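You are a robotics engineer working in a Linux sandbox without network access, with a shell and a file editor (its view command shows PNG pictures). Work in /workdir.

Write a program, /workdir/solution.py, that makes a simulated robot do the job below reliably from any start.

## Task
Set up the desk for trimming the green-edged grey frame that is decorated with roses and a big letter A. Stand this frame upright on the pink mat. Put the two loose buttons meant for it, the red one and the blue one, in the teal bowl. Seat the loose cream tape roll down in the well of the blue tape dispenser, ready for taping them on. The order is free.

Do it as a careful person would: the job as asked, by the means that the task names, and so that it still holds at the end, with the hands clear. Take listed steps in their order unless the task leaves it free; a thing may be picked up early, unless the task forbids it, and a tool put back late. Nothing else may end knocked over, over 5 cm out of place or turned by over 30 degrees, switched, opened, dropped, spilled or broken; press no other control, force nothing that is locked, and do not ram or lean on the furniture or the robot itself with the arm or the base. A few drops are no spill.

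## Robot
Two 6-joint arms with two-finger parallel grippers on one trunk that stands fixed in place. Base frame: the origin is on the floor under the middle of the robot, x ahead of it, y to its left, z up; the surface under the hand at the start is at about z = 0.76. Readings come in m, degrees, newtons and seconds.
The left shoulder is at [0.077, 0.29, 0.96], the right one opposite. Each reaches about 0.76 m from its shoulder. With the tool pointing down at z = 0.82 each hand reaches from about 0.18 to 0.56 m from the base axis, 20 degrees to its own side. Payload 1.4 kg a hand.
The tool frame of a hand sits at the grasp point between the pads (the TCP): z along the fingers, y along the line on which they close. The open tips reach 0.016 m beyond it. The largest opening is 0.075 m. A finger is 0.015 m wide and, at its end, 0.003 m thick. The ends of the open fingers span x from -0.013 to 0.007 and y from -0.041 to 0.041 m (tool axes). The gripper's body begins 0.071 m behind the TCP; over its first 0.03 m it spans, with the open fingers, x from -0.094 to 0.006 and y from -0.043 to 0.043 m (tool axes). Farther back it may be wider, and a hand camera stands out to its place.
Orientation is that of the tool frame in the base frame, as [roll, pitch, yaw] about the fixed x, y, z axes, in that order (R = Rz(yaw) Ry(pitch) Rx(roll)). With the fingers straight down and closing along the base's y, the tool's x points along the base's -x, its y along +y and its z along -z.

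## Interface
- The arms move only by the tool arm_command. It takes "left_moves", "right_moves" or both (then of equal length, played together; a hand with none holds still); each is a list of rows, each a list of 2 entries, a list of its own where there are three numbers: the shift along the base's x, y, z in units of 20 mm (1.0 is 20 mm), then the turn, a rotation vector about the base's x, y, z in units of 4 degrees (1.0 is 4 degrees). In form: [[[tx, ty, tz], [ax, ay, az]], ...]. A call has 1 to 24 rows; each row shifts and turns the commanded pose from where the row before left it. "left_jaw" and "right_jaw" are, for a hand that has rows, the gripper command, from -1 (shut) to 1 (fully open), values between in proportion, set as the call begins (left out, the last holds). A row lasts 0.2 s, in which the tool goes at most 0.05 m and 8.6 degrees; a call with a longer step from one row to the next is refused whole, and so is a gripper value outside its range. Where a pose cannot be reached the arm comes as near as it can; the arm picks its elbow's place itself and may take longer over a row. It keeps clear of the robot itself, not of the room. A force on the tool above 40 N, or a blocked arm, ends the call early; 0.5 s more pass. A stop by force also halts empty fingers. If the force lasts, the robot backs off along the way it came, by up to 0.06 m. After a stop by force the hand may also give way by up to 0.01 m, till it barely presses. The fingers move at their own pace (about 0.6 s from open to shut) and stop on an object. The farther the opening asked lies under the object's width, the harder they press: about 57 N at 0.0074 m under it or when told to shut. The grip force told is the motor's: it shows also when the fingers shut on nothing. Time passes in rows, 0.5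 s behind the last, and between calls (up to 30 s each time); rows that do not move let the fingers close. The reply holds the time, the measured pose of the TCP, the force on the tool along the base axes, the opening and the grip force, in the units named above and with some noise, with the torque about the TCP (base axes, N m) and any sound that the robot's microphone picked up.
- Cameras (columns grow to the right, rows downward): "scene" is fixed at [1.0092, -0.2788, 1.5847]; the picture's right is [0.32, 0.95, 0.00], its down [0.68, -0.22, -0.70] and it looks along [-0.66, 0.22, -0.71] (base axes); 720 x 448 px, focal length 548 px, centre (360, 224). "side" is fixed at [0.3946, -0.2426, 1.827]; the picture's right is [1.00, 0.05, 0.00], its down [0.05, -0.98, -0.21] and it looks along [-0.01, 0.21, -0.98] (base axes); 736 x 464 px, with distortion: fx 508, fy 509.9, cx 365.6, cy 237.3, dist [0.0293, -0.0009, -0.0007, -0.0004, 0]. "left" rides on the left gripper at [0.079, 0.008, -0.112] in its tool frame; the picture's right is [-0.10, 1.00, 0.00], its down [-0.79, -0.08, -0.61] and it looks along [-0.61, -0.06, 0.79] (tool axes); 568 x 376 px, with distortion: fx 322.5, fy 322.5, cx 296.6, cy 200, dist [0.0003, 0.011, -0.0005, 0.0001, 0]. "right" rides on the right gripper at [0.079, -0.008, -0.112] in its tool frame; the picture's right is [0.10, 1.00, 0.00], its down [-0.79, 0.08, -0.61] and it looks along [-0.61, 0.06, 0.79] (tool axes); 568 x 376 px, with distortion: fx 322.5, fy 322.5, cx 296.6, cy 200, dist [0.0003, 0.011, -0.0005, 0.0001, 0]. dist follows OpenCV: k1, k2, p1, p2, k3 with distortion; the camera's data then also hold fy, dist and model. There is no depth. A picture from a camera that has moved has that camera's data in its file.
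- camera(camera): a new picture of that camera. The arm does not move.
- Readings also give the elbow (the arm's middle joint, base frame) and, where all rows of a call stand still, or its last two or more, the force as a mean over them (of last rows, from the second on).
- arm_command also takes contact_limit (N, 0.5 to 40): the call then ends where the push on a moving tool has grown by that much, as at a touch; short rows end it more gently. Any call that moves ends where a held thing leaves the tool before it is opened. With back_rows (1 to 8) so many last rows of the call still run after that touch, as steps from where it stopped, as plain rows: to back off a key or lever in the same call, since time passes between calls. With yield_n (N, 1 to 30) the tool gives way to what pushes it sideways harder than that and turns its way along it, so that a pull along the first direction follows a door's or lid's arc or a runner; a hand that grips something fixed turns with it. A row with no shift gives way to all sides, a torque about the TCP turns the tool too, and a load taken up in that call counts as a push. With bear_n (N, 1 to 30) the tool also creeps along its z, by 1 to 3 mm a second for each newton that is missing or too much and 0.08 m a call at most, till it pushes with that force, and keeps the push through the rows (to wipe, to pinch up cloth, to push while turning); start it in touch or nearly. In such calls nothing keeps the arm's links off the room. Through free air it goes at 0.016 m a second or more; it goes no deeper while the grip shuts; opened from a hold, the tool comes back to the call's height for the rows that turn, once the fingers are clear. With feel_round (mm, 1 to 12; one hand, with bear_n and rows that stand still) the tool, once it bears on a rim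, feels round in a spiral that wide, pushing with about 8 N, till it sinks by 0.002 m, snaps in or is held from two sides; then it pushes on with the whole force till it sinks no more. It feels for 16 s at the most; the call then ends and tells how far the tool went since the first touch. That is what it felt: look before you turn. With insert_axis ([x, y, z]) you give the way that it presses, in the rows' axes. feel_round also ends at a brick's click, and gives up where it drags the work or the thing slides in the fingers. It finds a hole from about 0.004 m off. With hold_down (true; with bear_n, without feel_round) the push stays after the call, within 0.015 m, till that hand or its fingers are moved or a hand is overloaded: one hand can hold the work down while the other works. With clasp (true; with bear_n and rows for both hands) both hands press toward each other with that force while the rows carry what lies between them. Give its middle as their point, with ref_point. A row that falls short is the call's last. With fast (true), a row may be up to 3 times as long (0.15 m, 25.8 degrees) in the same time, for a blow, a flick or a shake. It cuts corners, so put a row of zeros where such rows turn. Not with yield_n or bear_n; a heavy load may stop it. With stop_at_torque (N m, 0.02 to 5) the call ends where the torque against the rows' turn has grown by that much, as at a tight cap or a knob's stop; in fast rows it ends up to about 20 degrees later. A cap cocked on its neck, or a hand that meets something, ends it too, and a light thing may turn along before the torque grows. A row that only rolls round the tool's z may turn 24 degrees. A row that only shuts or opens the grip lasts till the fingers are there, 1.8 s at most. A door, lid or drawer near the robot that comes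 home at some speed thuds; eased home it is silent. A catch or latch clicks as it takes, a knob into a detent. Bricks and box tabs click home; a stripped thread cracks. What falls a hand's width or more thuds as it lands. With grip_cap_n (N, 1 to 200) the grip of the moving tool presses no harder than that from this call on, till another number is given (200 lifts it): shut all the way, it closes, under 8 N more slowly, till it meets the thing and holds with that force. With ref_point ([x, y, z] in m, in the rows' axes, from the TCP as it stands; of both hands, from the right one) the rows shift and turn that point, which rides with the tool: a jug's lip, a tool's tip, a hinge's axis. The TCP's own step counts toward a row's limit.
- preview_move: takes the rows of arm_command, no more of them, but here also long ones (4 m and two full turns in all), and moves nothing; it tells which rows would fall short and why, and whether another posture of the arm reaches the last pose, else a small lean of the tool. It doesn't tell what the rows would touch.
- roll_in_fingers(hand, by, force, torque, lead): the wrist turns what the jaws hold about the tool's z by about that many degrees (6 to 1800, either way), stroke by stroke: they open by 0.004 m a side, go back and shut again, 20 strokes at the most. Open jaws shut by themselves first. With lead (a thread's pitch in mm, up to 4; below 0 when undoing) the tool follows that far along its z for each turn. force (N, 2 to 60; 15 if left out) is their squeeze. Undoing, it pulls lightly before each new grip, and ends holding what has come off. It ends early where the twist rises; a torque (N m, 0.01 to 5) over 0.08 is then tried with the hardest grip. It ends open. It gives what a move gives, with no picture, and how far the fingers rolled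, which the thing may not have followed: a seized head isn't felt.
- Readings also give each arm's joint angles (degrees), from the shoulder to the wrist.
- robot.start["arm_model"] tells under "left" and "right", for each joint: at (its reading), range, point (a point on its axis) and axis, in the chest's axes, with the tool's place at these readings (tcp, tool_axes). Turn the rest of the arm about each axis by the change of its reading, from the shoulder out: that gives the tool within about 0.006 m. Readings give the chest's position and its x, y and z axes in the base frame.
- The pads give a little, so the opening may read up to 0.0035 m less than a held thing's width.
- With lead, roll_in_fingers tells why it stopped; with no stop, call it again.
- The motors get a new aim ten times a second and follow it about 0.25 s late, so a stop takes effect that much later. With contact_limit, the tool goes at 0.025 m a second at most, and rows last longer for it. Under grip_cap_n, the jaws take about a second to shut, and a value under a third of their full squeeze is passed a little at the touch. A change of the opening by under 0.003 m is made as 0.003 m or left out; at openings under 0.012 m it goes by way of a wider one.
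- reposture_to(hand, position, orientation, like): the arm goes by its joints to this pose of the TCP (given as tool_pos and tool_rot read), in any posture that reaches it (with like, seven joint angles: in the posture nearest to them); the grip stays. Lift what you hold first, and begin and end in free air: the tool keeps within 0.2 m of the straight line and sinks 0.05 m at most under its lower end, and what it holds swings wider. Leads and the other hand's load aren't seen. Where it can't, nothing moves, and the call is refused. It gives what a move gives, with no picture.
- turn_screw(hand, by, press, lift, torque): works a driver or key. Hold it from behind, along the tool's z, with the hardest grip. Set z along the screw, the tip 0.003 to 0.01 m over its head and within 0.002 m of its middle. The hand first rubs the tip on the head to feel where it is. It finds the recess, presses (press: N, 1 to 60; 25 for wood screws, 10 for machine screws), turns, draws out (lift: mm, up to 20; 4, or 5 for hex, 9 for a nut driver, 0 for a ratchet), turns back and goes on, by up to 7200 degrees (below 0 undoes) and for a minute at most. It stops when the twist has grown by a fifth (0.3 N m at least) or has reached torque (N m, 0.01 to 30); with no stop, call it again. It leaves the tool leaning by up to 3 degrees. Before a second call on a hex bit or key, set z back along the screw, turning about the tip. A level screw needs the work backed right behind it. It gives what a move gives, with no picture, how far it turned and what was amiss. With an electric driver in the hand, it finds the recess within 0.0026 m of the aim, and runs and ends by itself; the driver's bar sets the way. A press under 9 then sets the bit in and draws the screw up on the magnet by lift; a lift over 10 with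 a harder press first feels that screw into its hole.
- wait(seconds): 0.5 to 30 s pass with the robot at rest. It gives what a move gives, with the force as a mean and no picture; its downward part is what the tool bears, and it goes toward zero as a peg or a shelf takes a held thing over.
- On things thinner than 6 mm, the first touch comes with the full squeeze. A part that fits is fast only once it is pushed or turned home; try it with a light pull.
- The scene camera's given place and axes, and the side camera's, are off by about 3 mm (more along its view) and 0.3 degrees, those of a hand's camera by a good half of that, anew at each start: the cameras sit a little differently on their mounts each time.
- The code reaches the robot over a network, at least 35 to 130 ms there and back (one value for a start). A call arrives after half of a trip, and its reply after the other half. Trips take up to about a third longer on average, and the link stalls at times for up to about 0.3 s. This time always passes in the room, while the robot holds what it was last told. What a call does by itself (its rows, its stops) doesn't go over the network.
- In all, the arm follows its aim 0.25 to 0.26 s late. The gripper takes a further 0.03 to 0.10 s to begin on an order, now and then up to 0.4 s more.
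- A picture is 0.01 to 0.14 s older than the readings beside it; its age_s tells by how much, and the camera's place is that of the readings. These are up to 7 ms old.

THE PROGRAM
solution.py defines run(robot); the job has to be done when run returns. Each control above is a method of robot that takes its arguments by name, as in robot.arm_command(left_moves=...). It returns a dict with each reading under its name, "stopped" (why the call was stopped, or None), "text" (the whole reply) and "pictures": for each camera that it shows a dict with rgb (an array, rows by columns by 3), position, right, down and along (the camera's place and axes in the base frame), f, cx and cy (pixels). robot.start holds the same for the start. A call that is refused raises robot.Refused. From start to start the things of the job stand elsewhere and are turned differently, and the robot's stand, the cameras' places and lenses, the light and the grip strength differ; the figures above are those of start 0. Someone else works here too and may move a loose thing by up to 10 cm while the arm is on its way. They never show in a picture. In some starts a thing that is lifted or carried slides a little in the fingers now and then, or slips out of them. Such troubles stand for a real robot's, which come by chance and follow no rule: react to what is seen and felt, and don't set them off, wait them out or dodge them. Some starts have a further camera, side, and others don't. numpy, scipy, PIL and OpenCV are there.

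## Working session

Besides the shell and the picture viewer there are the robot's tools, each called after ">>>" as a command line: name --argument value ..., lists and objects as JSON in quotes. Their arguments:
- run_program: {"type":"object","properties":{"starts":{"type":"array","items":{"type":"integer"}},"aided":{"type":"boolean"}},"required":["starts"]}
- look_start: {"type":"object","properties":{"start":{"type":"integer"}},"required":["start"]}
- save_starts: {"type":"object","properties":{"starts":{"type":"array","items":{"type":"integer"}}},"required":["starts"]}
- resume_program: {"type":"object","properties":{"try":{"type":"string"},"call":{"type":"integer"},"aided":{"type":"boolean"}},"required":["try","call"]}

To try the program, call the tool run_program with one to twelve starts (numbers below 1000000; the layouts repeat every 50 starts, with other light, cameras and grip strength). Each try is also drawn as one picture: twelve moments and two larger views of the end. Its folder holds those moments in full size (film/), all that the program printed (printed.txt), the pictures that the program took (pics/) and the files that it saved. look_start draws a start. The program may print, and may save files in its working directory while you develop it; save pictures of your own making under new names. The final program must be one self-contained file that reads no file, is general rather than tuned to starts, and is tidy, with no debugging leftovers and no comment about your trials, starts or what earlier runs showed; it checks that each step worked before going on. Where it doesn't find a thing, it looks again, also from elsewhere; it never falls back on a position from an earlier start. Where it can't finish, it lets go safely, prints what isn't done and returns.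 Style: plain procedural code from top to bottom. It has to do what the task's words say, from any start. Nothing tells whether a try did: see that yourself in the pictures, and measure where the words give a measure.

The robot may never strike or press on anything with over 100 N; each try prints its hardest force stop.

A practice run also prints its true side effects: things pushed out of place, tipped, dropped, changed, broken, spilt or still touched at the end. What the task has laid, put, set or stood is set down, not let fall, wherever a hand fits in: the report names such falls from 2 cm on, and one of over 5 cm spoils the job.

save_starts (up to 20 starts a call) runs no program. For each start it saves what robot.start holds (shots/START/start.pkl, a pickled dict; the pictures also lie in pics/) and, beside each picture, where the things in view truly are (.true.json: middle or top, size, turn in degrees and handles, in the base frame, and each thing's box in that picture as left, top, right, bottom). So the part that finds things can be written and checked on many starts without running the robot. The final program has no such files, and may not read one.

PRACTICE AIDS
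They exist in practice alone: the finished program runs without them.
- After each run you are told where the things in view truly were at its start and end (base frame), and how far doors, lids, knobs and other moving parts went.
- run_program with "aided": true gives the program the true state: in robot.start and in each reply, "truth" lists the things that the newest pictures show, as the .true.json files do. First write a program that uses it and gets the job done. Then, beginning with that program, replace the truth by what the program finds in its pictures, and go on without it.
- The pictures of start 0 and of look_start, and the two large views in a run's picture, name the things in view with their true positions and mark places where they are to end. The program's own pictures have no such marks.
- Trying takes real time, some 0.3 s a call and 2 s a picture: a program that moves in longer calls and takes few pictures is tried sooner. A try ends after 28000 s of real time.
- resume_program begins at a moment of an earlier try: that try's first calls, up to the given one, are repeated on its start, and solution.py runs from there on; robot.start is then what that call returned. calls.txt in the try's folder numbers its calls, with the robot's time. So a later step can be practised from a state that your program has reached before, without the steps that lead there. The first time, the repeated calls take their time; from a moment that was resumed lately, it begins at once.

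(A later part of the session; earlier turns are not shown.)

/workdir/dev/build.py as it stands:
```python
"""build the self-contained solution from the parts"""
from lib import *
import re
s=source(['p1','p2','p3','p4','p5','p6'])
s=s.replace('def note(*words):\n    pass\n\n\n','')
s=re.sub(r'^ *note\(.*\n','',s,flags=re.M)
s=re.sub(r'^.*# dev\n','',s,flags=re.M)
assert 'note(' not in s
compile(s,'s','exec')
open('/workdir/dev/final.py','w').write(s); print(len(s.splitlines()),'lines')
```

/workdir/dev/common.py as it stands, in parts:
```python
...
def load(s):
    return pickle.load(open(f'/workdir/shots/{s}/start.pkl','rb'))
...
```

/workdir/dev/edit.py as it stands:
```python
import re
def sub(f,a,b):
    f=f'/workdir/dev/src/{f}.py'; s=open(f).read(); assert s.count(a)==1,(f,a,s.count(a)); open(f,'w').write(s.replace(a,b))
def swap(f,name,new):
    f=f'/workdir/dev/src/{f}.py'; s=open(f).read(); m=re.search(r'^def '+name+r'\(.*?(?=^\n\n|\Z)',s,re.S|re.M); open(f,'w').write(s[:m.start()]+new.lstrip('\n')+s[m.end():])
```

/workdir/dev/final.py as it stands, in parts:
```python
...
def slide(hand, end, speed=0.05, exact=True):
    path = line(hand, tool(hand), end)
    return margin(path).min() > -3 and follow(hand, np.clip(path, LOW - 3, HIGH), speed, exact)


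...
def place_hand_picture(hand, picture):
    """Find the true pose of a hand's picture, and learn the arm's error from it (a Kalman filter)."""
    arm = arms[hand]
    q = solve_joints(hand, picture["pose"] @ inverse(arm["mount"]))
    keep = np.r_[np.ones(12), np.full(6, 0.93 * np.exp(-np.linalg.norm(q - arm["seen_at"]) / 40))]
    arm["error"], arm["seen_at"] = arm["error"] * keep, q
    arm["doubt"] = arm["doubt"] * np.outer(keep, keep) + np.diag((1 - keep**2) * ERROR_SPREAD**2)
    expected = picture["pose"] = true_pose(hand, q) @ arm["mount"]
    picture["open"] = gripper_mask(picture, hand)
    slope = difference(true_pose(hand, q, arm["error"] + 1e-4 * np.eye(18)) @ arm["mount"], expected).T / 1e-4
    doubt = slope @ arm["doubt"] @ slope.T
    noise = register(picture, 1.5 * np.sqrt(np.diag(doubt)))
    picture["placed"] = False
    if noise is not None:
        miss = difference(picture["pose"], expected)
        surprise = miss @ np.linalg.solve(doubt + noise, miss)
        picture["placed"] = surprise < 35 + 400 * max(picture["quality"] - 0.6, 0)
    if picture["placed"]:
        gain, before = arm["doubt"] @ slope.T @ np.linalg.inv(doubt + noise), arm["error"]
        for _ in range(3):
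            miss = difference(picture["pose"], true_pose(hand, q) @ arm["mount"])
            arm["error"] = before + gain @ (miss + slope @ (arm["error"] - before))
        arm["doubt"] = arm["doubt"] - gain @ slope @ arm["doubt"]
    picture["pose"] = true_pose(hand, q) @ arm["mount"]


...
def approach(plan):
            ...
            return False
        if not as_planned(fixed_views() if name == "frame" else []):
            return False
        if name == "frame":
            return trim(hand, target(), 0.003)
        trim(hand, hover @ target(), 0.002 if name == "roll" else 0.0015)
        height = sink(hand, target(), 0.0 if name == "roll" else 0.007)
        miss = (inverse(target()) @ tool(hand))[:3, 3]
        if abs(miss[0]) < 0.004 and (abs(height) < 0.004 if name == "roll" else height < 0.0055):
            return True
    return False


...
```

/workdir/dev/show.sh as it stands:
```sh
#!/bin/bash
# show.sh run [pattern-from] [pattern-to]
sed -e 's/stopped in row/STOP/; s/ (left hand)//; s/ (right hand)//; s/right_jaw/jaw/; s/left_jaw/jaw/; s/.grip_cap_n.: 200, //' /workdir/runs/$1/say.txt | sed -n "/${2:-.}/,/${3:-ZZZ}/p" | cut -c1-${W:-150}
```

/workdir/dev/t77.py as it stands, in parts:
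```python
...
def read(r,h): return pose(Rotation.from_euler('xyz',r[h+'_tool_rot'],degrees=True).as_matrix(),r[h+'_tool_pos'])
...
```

```bash
cd /workdir/dev; W=170 ./show.sh 031_start38 'PLAN red' | head -62; cat t76.py; python3 t76.py 029_start38 105 113 button
```

```text
PLAN red button right final 7.1 place [ 0.557 -0.235  0.776] skew [  0.   0. -30.] q [59. 40. 97. 39. 92. 94.] [ 4. 59. 59. 58. 93. 98.]
  #93 t=138.0 r n=1 {'jaw': 0.06666666666666665} [0.4762, -0.0199, 0.8902] F [3.3, 2.9, -0.2] gap 0.0403 0.1  
  #96 t=140.4 r n=5  [0.4704, 0.0044, 0.9169] F [2.3, 1.7, -2.3] gap 0.0403 0.0  
  #99 t=145.5 r n=21  [0.2746, 0.0676, 0.9328] F [-1.9, -3.1, -0.5] gap 0.0403 0.1  
  #102 t=147.3 r n=5  [0.2652, 0.075, 0.9006] F [-0.6, -0.8, -0.4] gap 0.0403 0.1  
  #105 t=149.2 r n=5  [0.2544, 0.0781, 0.8674] F [-1.5, -4.3, -0.5] gap 0.0403 0.0  
  #108 t=151.0 r n=5  [0.2424, 0.0788, 0.8339] F [-5.4, -8.2, -0.3] gap 0.0403 0.1  
  #111 t=152.2 r n=1  [0.2422, 0.0791, 0.834] F [-2.0, -4.8, 1.7] gap 0.0403 0.0  
  pic#112 r  q=0.33 a=227 chi=10 [ 2.4  5.5  3.6 -0.6  0.6 -0.1]
refit red button [237.5  61.7 762. ] yaw 0 err [-6.5 -2.3  0. ] [2. 2. 1.] False
  #113 t=154.3 r n=6  [0.2391, 0.0791, 0.8133] F [0.7, 0.0, 1.5] gap 0.0403 0.1  
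  #114 t=156.3 r n=7  [0.2401, 0.0795, 0.7878] F [-0.9, -0.7, 1.6] gap 0.0403 0.1  
  #115 t=157.1 r n=1  [0.24, 0.0794, 0.7878] F [0.3, 1.4, 2.6] gap 0.0403 0.0  
  pic#116 r  q=0.36 a=145 chi=27 [-0.6  5.3  2.  -1.5  0.4 -0.9]
refit red button [237.8  61.  762. ] yaw 0 err [-6.2 -3.   0. ] [1.98 1.98 1.  ] False
  #117 t=158.7 r n=4  [0.2419, 0.0779, 0.7855] F [-0.9, -0.4, 0.3] gap 0.0403 0.1  
  #118 t=160.3 r n=5  [0.2418, 0.0789, 0.7816] F [0.1, -0.5, 5.0] gap 0.0403 0.3  
down 6.2 [ 0.4  0.4 -6.2]
  #119 t=162.5 r n=8  [0.2418, 0.0775, 0.8113] F [-0.3, 2.1, -1.9] gap 0.0403 0.0  
  #120 t=164.8 r n=9  [0.2415, 0.0786, 0.7838] F [-0.9, 0.2, 0.7] gap 0.0403 0.0  
  #121 t=165.6 r n=1  [0.2415, 0.0786, 0.7838] F [-0.9, -0.1, 2.1] gap 0.0403 0.1  
  pic#122 r  q=0.38 a=139 chi=9 [ 0.   2.5  1.2 -0.6  0.6 -0.1]
refit red button [238.1  60.5 762. ] yaw 0 err [-5.9 -3.5  0. ] [2.02 2.02 1.  ] False
  #123 t=167.3 r n=4  [0.2417, 0.077, 0.7819] F [-1.6, -1.8, 1.4] gap 0.0403 0.4  
  #124 t=168.6 r n=4  [0.242, 0.0767, 0.7818] F [-2.6, -2.8, 2.5] gap 0.0403 0.4  
  #125 t=170.0 r n=4  [0.2419, 0.0769, 0.7818] F [-0.8, -1.5, 1.2] gap 0.0403 0.3  
  #126 t=171.4 r n=4  [0.2429, 0.0772, 0.7819] F [1.3, 2.5, 2.2] gap 0.0403 0.2  
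  #127 t=173.0 r n=5  [0.2428, 0.0771, 0.7811] F [-1.8, -0.9, 6.8] gap 0.0403 0.2  
down 5.8 [ 0.7 -0.9 -5.8]
  #128 t=175.3 r n=9  [0.243, 0.0773, 0.8118] F [-0.5, 1.1, -1.2] gap 0.0403 0.0  
  #129 t=177.7 r n=9  [0.2432, 0.076, 0.7825] F [-1.2, -1.6, 0.6] gap 0.0403 0.0  
  #130 t=178.5 r n=1  [0.2432, 0.076, 0.7825] F [-0.8, -2.3, 0.9] gap 0.0403 0.1  
  pic#131 r  q=0.36 a=137 chi=12 [-1.1  4.2 -0.4 -1.  -0.2 -0.6]
refit red button [237.5  61.  762. ] yaw 0 err [-6.5 -3.   0. ] [2.04 2.04 0.9 ] False
  #132 t=180.2 r n=4  [0.2441, 0.0778, 0.7825] F [-0.8, -0.8, 0.7] gap 0.0403 0.0  
  #133 t=181.7 r n=5  [0.2435, 0.0778, 0.7816] F [-1.8, -2.8, 6.0] gap 0.0403 0.7  
down 6.3 [ 0.6  0.1 -6.3]
setback
  #134 t=184.5 r n=11  [0.2436, 0.0753, 0.8346] F [0.3, -0.8, -2.6] gap 0.0403 0.0  
PLAN red button right final 7.2 place [ 0.557 -0.235  0.776] skew [  0.   0. -45.] q [ 54.  38. 106.  29.  80. 103.] [ 5. 63. 51. 59. 95. 69.]
  #135 t=185.6 r n=1 {'jaw': 0.06666666666666665} [0.2436, 0.0754, 0.8347] F [-0.5, -0.2, -2.5] gap 0.0403 0.0  
  #138 t=188.3 r n=7  [0.2538, 0.0654, 0.8281] F [1.6, 2.3, -0.4] gap 0.0403 0.0  
  #141 t=189.4 r n=1  [0.2538, 0.0654, 0.8281] F [0.6, 3.2, -0.9] gap 0.0403 0.1  
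  pic#142 r  q=0.43 a=192 chi=7 [-1.3  3.2 -2.5 -0.6 -0.7  0.3]
refit red button [237.9  61.8 762. ] yaw 0 err [-6.1 -2.2  0. ] [1.99 1.99 1.  ] False
  #143 t=191.4 r n=6  [0.2471, 0.0697, 0.8125] F [1.4, -0.6, 1.9] gap 0.0403 0.0  
  #144 t=193.4 r n=7  [0.2439, 0.0733, 0.7858] F [0.3, -0.5, 1.9] gap 0.0403 0.1  
  #145 t=194.2 r n=1  [0.2438, 0.0732, 0.7858] F [0.6, -1.2, 1.9] gap 0.0403 0.0  
  pic#146 r  q=0.43 a=123 chi=6 [ 5.2 -0.2 -0.2 -0.2  0.8  0.1]
refit red button [237.9  62.3 762. ] yaw 0 err [-6.1 -1.7  0. ] [1.9 1.9 1. ] False
  #147 t=195.8 r n=4  [0.2414, 0.075, 0.7863] F [0.4, -0.2, 1.4] gap 0.0403 0.0  
  #148 t=197.4 r n=5  [0.2409, 0.0753, 0.7818] F [0.0, -1.4, 6.2] gap 0.0403 0.5  
down 3.7 [ 1.  -0.  -3.6]
  #149 t=198.6 r n=2 {'jaw': -1.0} [0.2386, 0.075, 0.7814] F [-0.6, -1.1, 3.9] gap 0.0201 57.2  
took red button right
  #150 t=200.9 r n=9  [0.2405, 0.0748, 0.8274] F [-1.5, -2.1, -2.6] gap 0.0201 56.9  
  #153 t=203.9 r n=5  [0.2631, 0.0641, 0.8263] F [-4.7, -3.2, -0.3] gap 0.0201 57.2  
  #156 t=205.8 r n=5  [0.2837, 0.0514, 0.8284] F [-4.3, -1.5, -0.2] gap 0.0201 57.3  
  #159 t=207.6 r n=5  [0.315, 0.0355, 0.8336] F [-4.4, -3.5, 0.4] gap 0.0201 57.3  
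  #162 t=209.5 r n=5  [0.3493, 0.0139, 0.8402] F [-5.4, -1.7, 0.3] gap 0.0201 57.1  
  #165 t=211.4 r n=5  [0.3762, -0.0086, 0.846] F [-5.1, -2.5, 0.0] gap 0.0201 56.6  
  #168 t=213.2 r n=5  [0.4009, -0.0342, 0.8513] F [-5.4, -1.8, -1.0] gap 0.0201 56.9  
from lib import *
d=sys.argv[1]; a,b=int(sys.argv[2]),int(sys.argv[3])
start,log=pickle.load(open(f'/workdir/runs/{d}/log.pkl','rb'))
for i,(n,kw,r) in enumerate(log,1):
    if a<=i<=b:
        print(i,n,kw.get('camera',''),r.get('time'),r.get('stopped'))
        for x in r.get('truth',[]):
            if any(k in x['name'] for k in sys.argv[4:]): print('    ',x['name'],{k:v for k,v in x.items() if k not in('name','box')})
105 camera side None None
     button {'centre': [0.244, 0.064, 0.762], 'size': [0.022, 0.021, 0.004], 'yaw': -58.0, 'tilt': 0, 'foot_top_z': [0.76, 0.764]}
     button {'centre': [0.446, -0.144, 0.762], 'size': [0.022, 0.021, 0.004], 'yaw': -179.0, 'tilt': 0, 'foot_top_z': [0.76, 0.764]}
106 arm_command  147.8 None
     button {'centre': [0.244, 0.064, 0.762], 'size': [0.022, 0.021, 0.004], 'yaw': -58.0, 'tilt': 0, 'foot_top_z': [0.76, 0.764]}
     button {'centre': [0.446, -0.144, 0.762], 'size': [0.022, 0.021, 0.004], 'yaw': -179.0, 'tilt': 0, 'foot_top_z': [0.76, 0.764]}
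107 camera right None None
     button {'centre': [0.244, 0.064, 0.762], 'size': [0.022, 0.021, 0.004], 'yaw': -58.0, 'tilt': 0, 'foot_top_z': [0.76, 0.764]}
     button {'centre': [0.446, -0.144, 0.762], 'size': [0.022, 0.021, 0.004], 'yaw': -179.0, 'tilt': 0, 'foot_top_z': [0.76, 0.764]}
108 arm_command  149.9 None
     button {'centre': [0.244, 0.064, 0.762], 'size': [0.022, 0.021, 0.004], 'yaw': -58.0, 'tilt': 0, 'foot_top_z': [0.76, 0.764]}
     button {'centre': [0.446, -0.144, 0.762], 'size': [0.022, 0.021, 0.004], 'yaw': -179.0, 'tilt': 0, 'foot_top_z': [0.76, 0.764]}
109 arm_command  151.9 None
     button {'centre': [0.173, 0.078, 0.762], 'size': [0.022, 0.021, 0.004], 'yaw': -57.0, 'tilt': 0, 'foot_top_z': [0.76, 0.764]}
     button {'centre': [0.446, -0.144, 0.762], 'size': [0.022, 0.021, 0.004], 'yaw': -179.0, 'tilt': 0, 'foot_top_z': [0.76, 0.764]}
110 arm_command  152.7 None
     button {'centre': [0.173, 0.078, 0.762], 'size': [0.022, 0.021, 0.004], 'yaw': -57.0, 'tilt': 0, 'foot_top_z': [0.76, 0.764]}
     button {'centre': [0.446, -0.144, 0.762], 'size': [0.022, 0.021, 0.004], 'yaw': -179.0, 'tilt': 0, 'foot_top_z': [0.76, 0.764]}
111 camera right None None
     button {'centre': [0.173, 0.078, 0.762], 'size': [0.022, 0.021, 0.004], 'yaw': -57.0, 'tilt': 0, 'foot_top_z': [0.76, 0.764]}
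     button {'centre': [0.446, -0.144, 0.762], 'size': [0.022, 0.021, 0.004], 'yaw': -179.0, 'tilt': 0, 'foot_top_z': [0.76, 0.764]}
112 arm_command  155.5 None
     button {'centre': [0.173, 0.078, 0.762], 'size': [0.022, 0.021, 0.004], 'yaw': -57.0, 'tilt': 0, 'foot_top_z': [0.76, 0.764]}
     button {'centre': [0.446, -0.144, 0.762], 'size': [0.022, 0.021, 0.004], 'yaw': -179.0, 'tilt': 0, 'foot_top_z': [0.76, 0.764]}
113 arm_command  156.5 None
     button {'centre': [0.173, 0.078, 0.762], 'size': [0.022, 0.021, 0.004], 'yaw': -57.0, 'tilt': 0, 'foot_top_z': [0.76, 0.764]}
     button {'centre': [0.446, -0.144, 0.762], 'size': [0.022, 0.021, 0.004], 'yaw': -179.0, 'tilt': 0, 'foot_top_z': [0.76, 0.764]}
```

```bash
cd /workdir/dev; W=170 ./show.sh 031_start335 'PLAN red' | head -50; sed -n 1,60p hooks.py
```

```text
PLAN red button right final 7.1 place [ 0.411 -0.34   0.776] skew [0. 0. 0.] q [39. 56. 67. 53. 91. 39.] [  2.  30. 110.  36.  91. -58.]
  #195 t=230.7 l n=4  [0.5766, 0.0268, 0.9324] F [3.1, -2.2, -0.5] gap 0.0576 0.1  
  #198 t=236.4 l n=24  [0.2379, 0.5046, 1.1268] F [2.4, 0.8, 1.0] gap 0.0576 0.1  
  #199 t=237.4 l n=2  [0.2292, 0.5039, 1.1289] F [1.9, 1.1, 1.8] gap 0.0576 0.0  
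  #200 t=238.7 r n=1 {'jaw': 0.06666666666666665} [0.2303, -0.5019, 1.1302] F [1.8, -1.4, 1.8] gap 0.0401 0.0  
  #201 t=244.7 r n=24  [0.4249, -0.0296, 0.8979] F [-8.7, -6.0, -2.0] gap 0.0401 0.2  
  #204 t=246.4 r n=4  [0.4178, -0.015, 0.8774] F [-0.7, -1.8, 1.4] gap 0.0401 0.0  
  #207 t=248.4 r n=5  [0.4043, 0.0043, 0.8437] F [-4.2, -4.6, -0.3] gap 0.0401 0.0  
  #210 t=250.1 r n=4  [0.3997, 0.0095, 0.8361] F [1.7, 0.6, 1.7] gap 0.0401 0.1  
  #213 t=251.3 r n=1  [0.3997, 0.0091, 0.8358] F [-1.0, -1.4, 1.3] gap 0.0401 0.1  
  pic#214 r  q=0.72 a=487 chi=5 [ 1.6 -1.9  0.2 -0.1 -0.1 -0.2]
refit red button [405.6 -19.6 762. ] yaw 0 err [ 89.6 -47.6   0. ] [0.18 0.15 1.  ] False
setback
  #215 t=254.5 r n=11  [0.3983, 0.0083, 0.8909] F [0.2, 0.1, -1.4] gap 0.0401 0.1  
  #216 t=259.1 r n=20  [0.2307, -0.5025, 1.1306] F [2.2, -1.0, 0.7] gap 0.0401 0.1  
  #217 t=263.3 l n=18  [0.3757, 0.3014, 1.1159] F [1.3, 1.2, 1.3] gap 0.0576 0.1  
  pic#218 l  q=0.89 a=2502 chi=8 [-3.8 -0.2 -4.  -0.1 -0.4 -0. ]
  #219 t=269.2 l n=24  [0.3105, 0.085, 1.0685] F [-2.7, 2.6, -2.8] gap 0.0576 0.0  
  pic#220 l  q=0.72 a=1998 chi=2 [ 0.1 -0.1 -0.8  0.1 -0.2  0.3]
  #221 t=274.5 l n=21  [0.3044, 0.2651, 1.1104] F [0.6, -0.7, 1.9] gap 0.0576 0.0  
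  pic#222 l  q=0.73 a=2157 chi=7 [ 1.7 -1.6 -1.3 -0.5 -0.2 -0.2]
  #223 t=280.4 l n=24  [0.2418, 0.4862, 1.1223] F [-1.8, -1.8, -3.5] gap 0.0576 0.1  
  #224 t=281.8 l n=4  [0.2312, 0.5023, 1.1265] F [-0.3, -3.4, -3.5] gap 0.0576 0.0  
  #225 t=286.0 r n=18  [0.3728, -0.2994, 1.1207] F [-1.0, -0.5, -0.1] gap 0.0401 0.1  
  pic#226 r  q=0.82 a=2017 chi=6 [ 0.2  4.8  1.4 -0.2  0.1 -0.2]
  #227 t=292.0 r n=24  [0.3091, -0.0842, 1.0701] F [-2.9, -2.2, -2.0] gap 0.0401 0.2  
  pic#228 r  q=0.65 a=1925 chi=3 [-1.6 -2.2 -1.8  0.1 -0.1 -0.1]
  #229 t=297.3 r n=21  [0.3038, -0.2633, 1.1105] F [0.1, 2.7, 3.5] gap 0.0401 0.1  
  pic#230 r  q=0.78 a=2017 chi=7 [ 3.4 -0.   1.9  0.4  0.2  0.3]
  #231 t=303.3 r n=24  [0.2425, -0.4852, 1.1239] F [-1.3, 4.0, -6.1] gap 0.0401 0.1  
  #232 t=304.7 r n=4  [0.232, -0.5034, 1.1284] F [-0.5, 1.9, -3.4] gap 0.0401 0.1  
find frame [658.6  -7.2 831. ] yaw 69 err [ 5.6 -5.2  0. ] 0.1 [1.4 1.6]
find dispenser [ 458. -115.  788.] yaw -0 [0.88 1.59]
find bowl [ 410.9 -340.5  783. ] yaw 0 err [ 6.9 -3.5  0. ] [2.07 2.27]
find roll [ 465.7 -115.1  794.2] yaw 89 err [ 8.7 -5.1 -0.8] -0.6 [0.66 2.04]
find red button [325.7  21.7 762. ] yaw 0 err [ 9.7 -6.3  0. ] [1.33 0.19]
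find blue button [ 327.9 -188.6  762. ] yaw 0 err [ 8.9 -4.6  0. ] [1.7  0.19 2.15]
PLAN red button right final 7.4 place [ 0.411 -0.341  0.776] skew [  0.   0. 120.] q [ 60.  46.  86.  44.  92. -60.] [  3.  27. 117.  33.  91. -87.]
  #235 t=316.5 r n=1 {'jaw': 0.06666666666666665} [0.232, -0.5037, 1.1289] F [-0.5, 2.4, -3.5] gap 0.0401 0.0  
  #236 t=321.9 r n=24  [0.4252, -0.1146, 0.9273] F [0.9, 0.1, 2.2] gap 0.0401 0.0  
  #237 t=324.5 r n=10  [0.3122, 0.0452, 0.8382] F [0.3, -0.4, 1.3] gap 0.0401 0.1  
  #240 t=325.7 r n=1  [0.3121, 0.0451, 0.8381] F [0.4, -0.9, 1.8] gap 0.0401 0.0  
  pic#241 r  q=0.62 a=348 chi=20 [ 7.1 -1.  -0.1 -0.1 -0.4 -0.1]
refit red button [325.   21.8 762. ] yaw 0 err [ 9.  -6.2  0. ] [1.89 1.89 1.  ] False
  #242 t=327.6 r n=5  [0.3054, 0.0486, 0.8192] F [0.5, -0.2, 2.2] gap 0.0401 0.1  
  #243 t=329.6 r n=7  [0.3067, 0.0481, 0.7923] F [-0.4, 0.6, 1.8] gap 0.0401 0.1  
  #244 t=330.4 r n=1  [0.3067, 0.0481, 0.7922] F [-0.1, -0.2, 1.3] gap 0.0401 0.0  
  pic#245 r  q=0.57 a=191 chi=4 [ 2.9  0.8 -0.3  0.   0.2  0.1]
refit red button [325.4  21.8 762. ] yaw 0 err [ 9.4 -6.2  0. ] [1.84 1.84 1.  ] False
  #246 t=332.2 r n=5  [0.3072, 0.0485, 0.7825] F [-0.4, -0.3, 0.9] gap 0.0401 0.1  
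from lib import *
def install(g):
    np=g['np']; state=g['state']; things=g['things']
    def tru(name):
        T=state['robot'].truth
        if not T: return None
        k={'frame':'decorated letter frame','bowl':'bead bowl','roll':'tape roll','dispenser':'tape dispenser'}.get(name,'button')
        return [t for t in T if t['name']==k]
    def fmt(name,T):
        c={'roll':[0,0,0.0255],'dispenser':[-0.007,0,0.028],'frame':[0,0,0.069],'bowl':[0,0,0.023]}.get(name,[0,0,0.002]); P=T[:3,:3]@c+T[:3,3]; yaw=np.degrees(np.arctan2(T[1,0],T[0,0]))
        s=f'{(P*1e3).round(1)} yaw {yaw:.0f}'; t=tru(name)
        if t:
            t=min(t,key=lambda t:np.linalg.norm(P-t['centre'])); a=(yaw-t['yaw']-90*(name=='dispenser')+90)%180-90
            s+=f" err {((P-t['centre'])*1e3).round(1)}"+('' if 'b' in name else f' {a:.1f}')
        return s
    def note(tag,*a):
        if tag=='plan': p=a[0]; say('PLAN',p['name'],p['hand'],'final' if p['final'] else 'STOPOVER',f"{p['score']:.1f}",'place',p['place'][:3,3],'skew',np.degrees(g['untwist'](p['skew'])[3:]).round(),'q',g['joints_for'](p['hand'],things[p['name']]@p['skew']@p['hold']).round(),g['joints_for'](p['hand'],p['place']@p['hold']).round())
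        elif len(a)>2 and np.shape(a[1])==(4,4): say(tag,a[0],fmt(a[0],a[1]),np.round(a[2],2),*[(np.asarray(x)*1e3).round(1) if isinstance(x,np.ndarray) else x for x in a[3:]])
        elif tag in ('near','down','blocked','step') and isinstance(a[0],np.ndarray) and tru('roll') and tru('dispenser'):
            D=tru('dispenser')[0]; t=g['turn'](g['Z'],-D['yaw']-90.0)[:3,:3]@(np.array(tru('roll')[0]['centre'])-D['centre'])-[0.007,0,-0.028]
            say(('  ' if tag=='step' else '')+tag,*[(np.asarray(x)*1e3).round(1) for x in a],'true',(t*1e3).round(1),'strip',[t.get('foot_top_z') for t in state['robot'].truth if t['name']=='tape strip'])
        else: say(tag,*[(np.asarray(x)*1e3).round(1) if isinstance(x,(np.ndarray,float)) else x for x in a])
    g['note']=note
    look0=g['look']
    def look(c):
        p=look0(c)
        if c in g['SIDE']: say(f"  pic#{getattr(state['robot'],'i',0) if isinstance(state['robot'],Replay) else len(state['robot'].log)}",c[0],'' if p['placed'] else 'UNPLACED',f"q={p['quality']:.2f} a={p['area']*1e4:.0f} chi={p.get('chi',-1):.0f}",(p.get('miss',np.zeros(6))*[1e3,1e3,1e3,57,57,57]).round(1))
        return p
    g['look']=look
    travel0=g['travel']
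    def travel(*a,**k):
        ok=travel0(*a,**k)
        if not ok: say('TRAVEL FAILED',a)
        return ok
    g['travel']=travel
def inject(g,robot,names):
    """practice only: open the fingers once in mid-carry, then shut them again, as if the thing had slipped"""
    state=g['state']; left=set(names); r=np.random.default_rng(int(np.asarray(robot.start['pictures']['scene']['rgb']).sum()))
    send0,travel0=g['send'],g['travel']; armed=[None]
    slide0=g['slide']
    def slide(hand,*a,**k):
        name=state['held'].get(hand,(None,))[0]
        if f'lift {name}' in left: left.discard(f'lift {name}'); armed[0]=name
        return slide0(hand,*a,**k)
    g['slide']=slide
    def travel(hand,*a,**k):
        name=state['held'].get(hand,(None,))[0]
        if name in left: left.discard(name); armed[0]=name
        return travel0(hand,*a,**k)
    def send(hand,aims,**o):
        if armed[0] is None: return send0(hand,aims,**o)
        name,armed[0]=armed[0],None; k=int(r.uniform(0.05,0.45)*len(aims))+1; w=g['gap'](hand)+(0.03 if name=='frame' else 0.006)
        ok=send0(hand,aims[:k]); say('INJECT',name,'at',g['tool'](hand)[:3,3])
        return ok and send0(hand,aims[k:],**{hand+'_jaw':w/0.0375-1}) and send0(hand,aims[[-1,-1]],**{hand+'_jaw':-1.0})
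    g['travel'],g['send']=travel,send
PARTS=['p1','p2','p3','p4','p5','p6']
def dev_run(robot):
    g={}; load_parts(g,PARTS); install(g); robot=Rec(robot)
    if os.path.exists('/workdir/dev/inject.txt'): inject(g,robot,open('/workdir/dev/inject.txt').read().strip().split(','))
    open('source.py','w').write(source(PARTS)); t=time.process_time()
```

```bash
cd /workdir/dev; python3 - <<'E'
import glob,pickle,os,collections
c=collections.Counter(); n=0
for d in sorted(glob.glob('/workdir/runs/0*')):
    f=d+'/log.pkl'
    if not os.path.exists(f) or int(os.path.basename(d)[:3])<12: continue
    try: start,log=pickle.load(open(f,'rb'))
    except Exception as e: continue
    n+=1
    ev=[(i+1,r['stopped'][:70]) for i,(nm,kw,r) in enumerate(log) if isinstance(r,dict) and r.get('stopped')]
    inj='INJECT' in open(d+'/say.txt').read()
    if ev: print(os.path.basename(d),'INJ' if inj else '',ev[:3])
print(n)
E
```

```text
018_start38  [(163, 'stopped in row 4 (right hand): the held thing left the tool; the comma')]
028_start210  [(102, 'stopped in row 9 (right hand): the held thing left the tool; the comma')]
132
```

```bash
cd /workdir/dev; python3 - <<'E'
from edit import *
sub('p6','''    for _ in range(3):
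        if not (slide(hand, hover''','''    for allowed in (0.0055, 0.007, 0.0085):
        if not (slide(hand, hover''')
sub('p6','else height < 0.0055):','else height < allowed):')
E
python3 build.py; python3 -m py_compile final.py && wc -l final.py; awk 'length>130' final.py; grep -n -E 'note|# dev|truth|open\(' final.py
```

```text
1657 lines
1657 final.py
```

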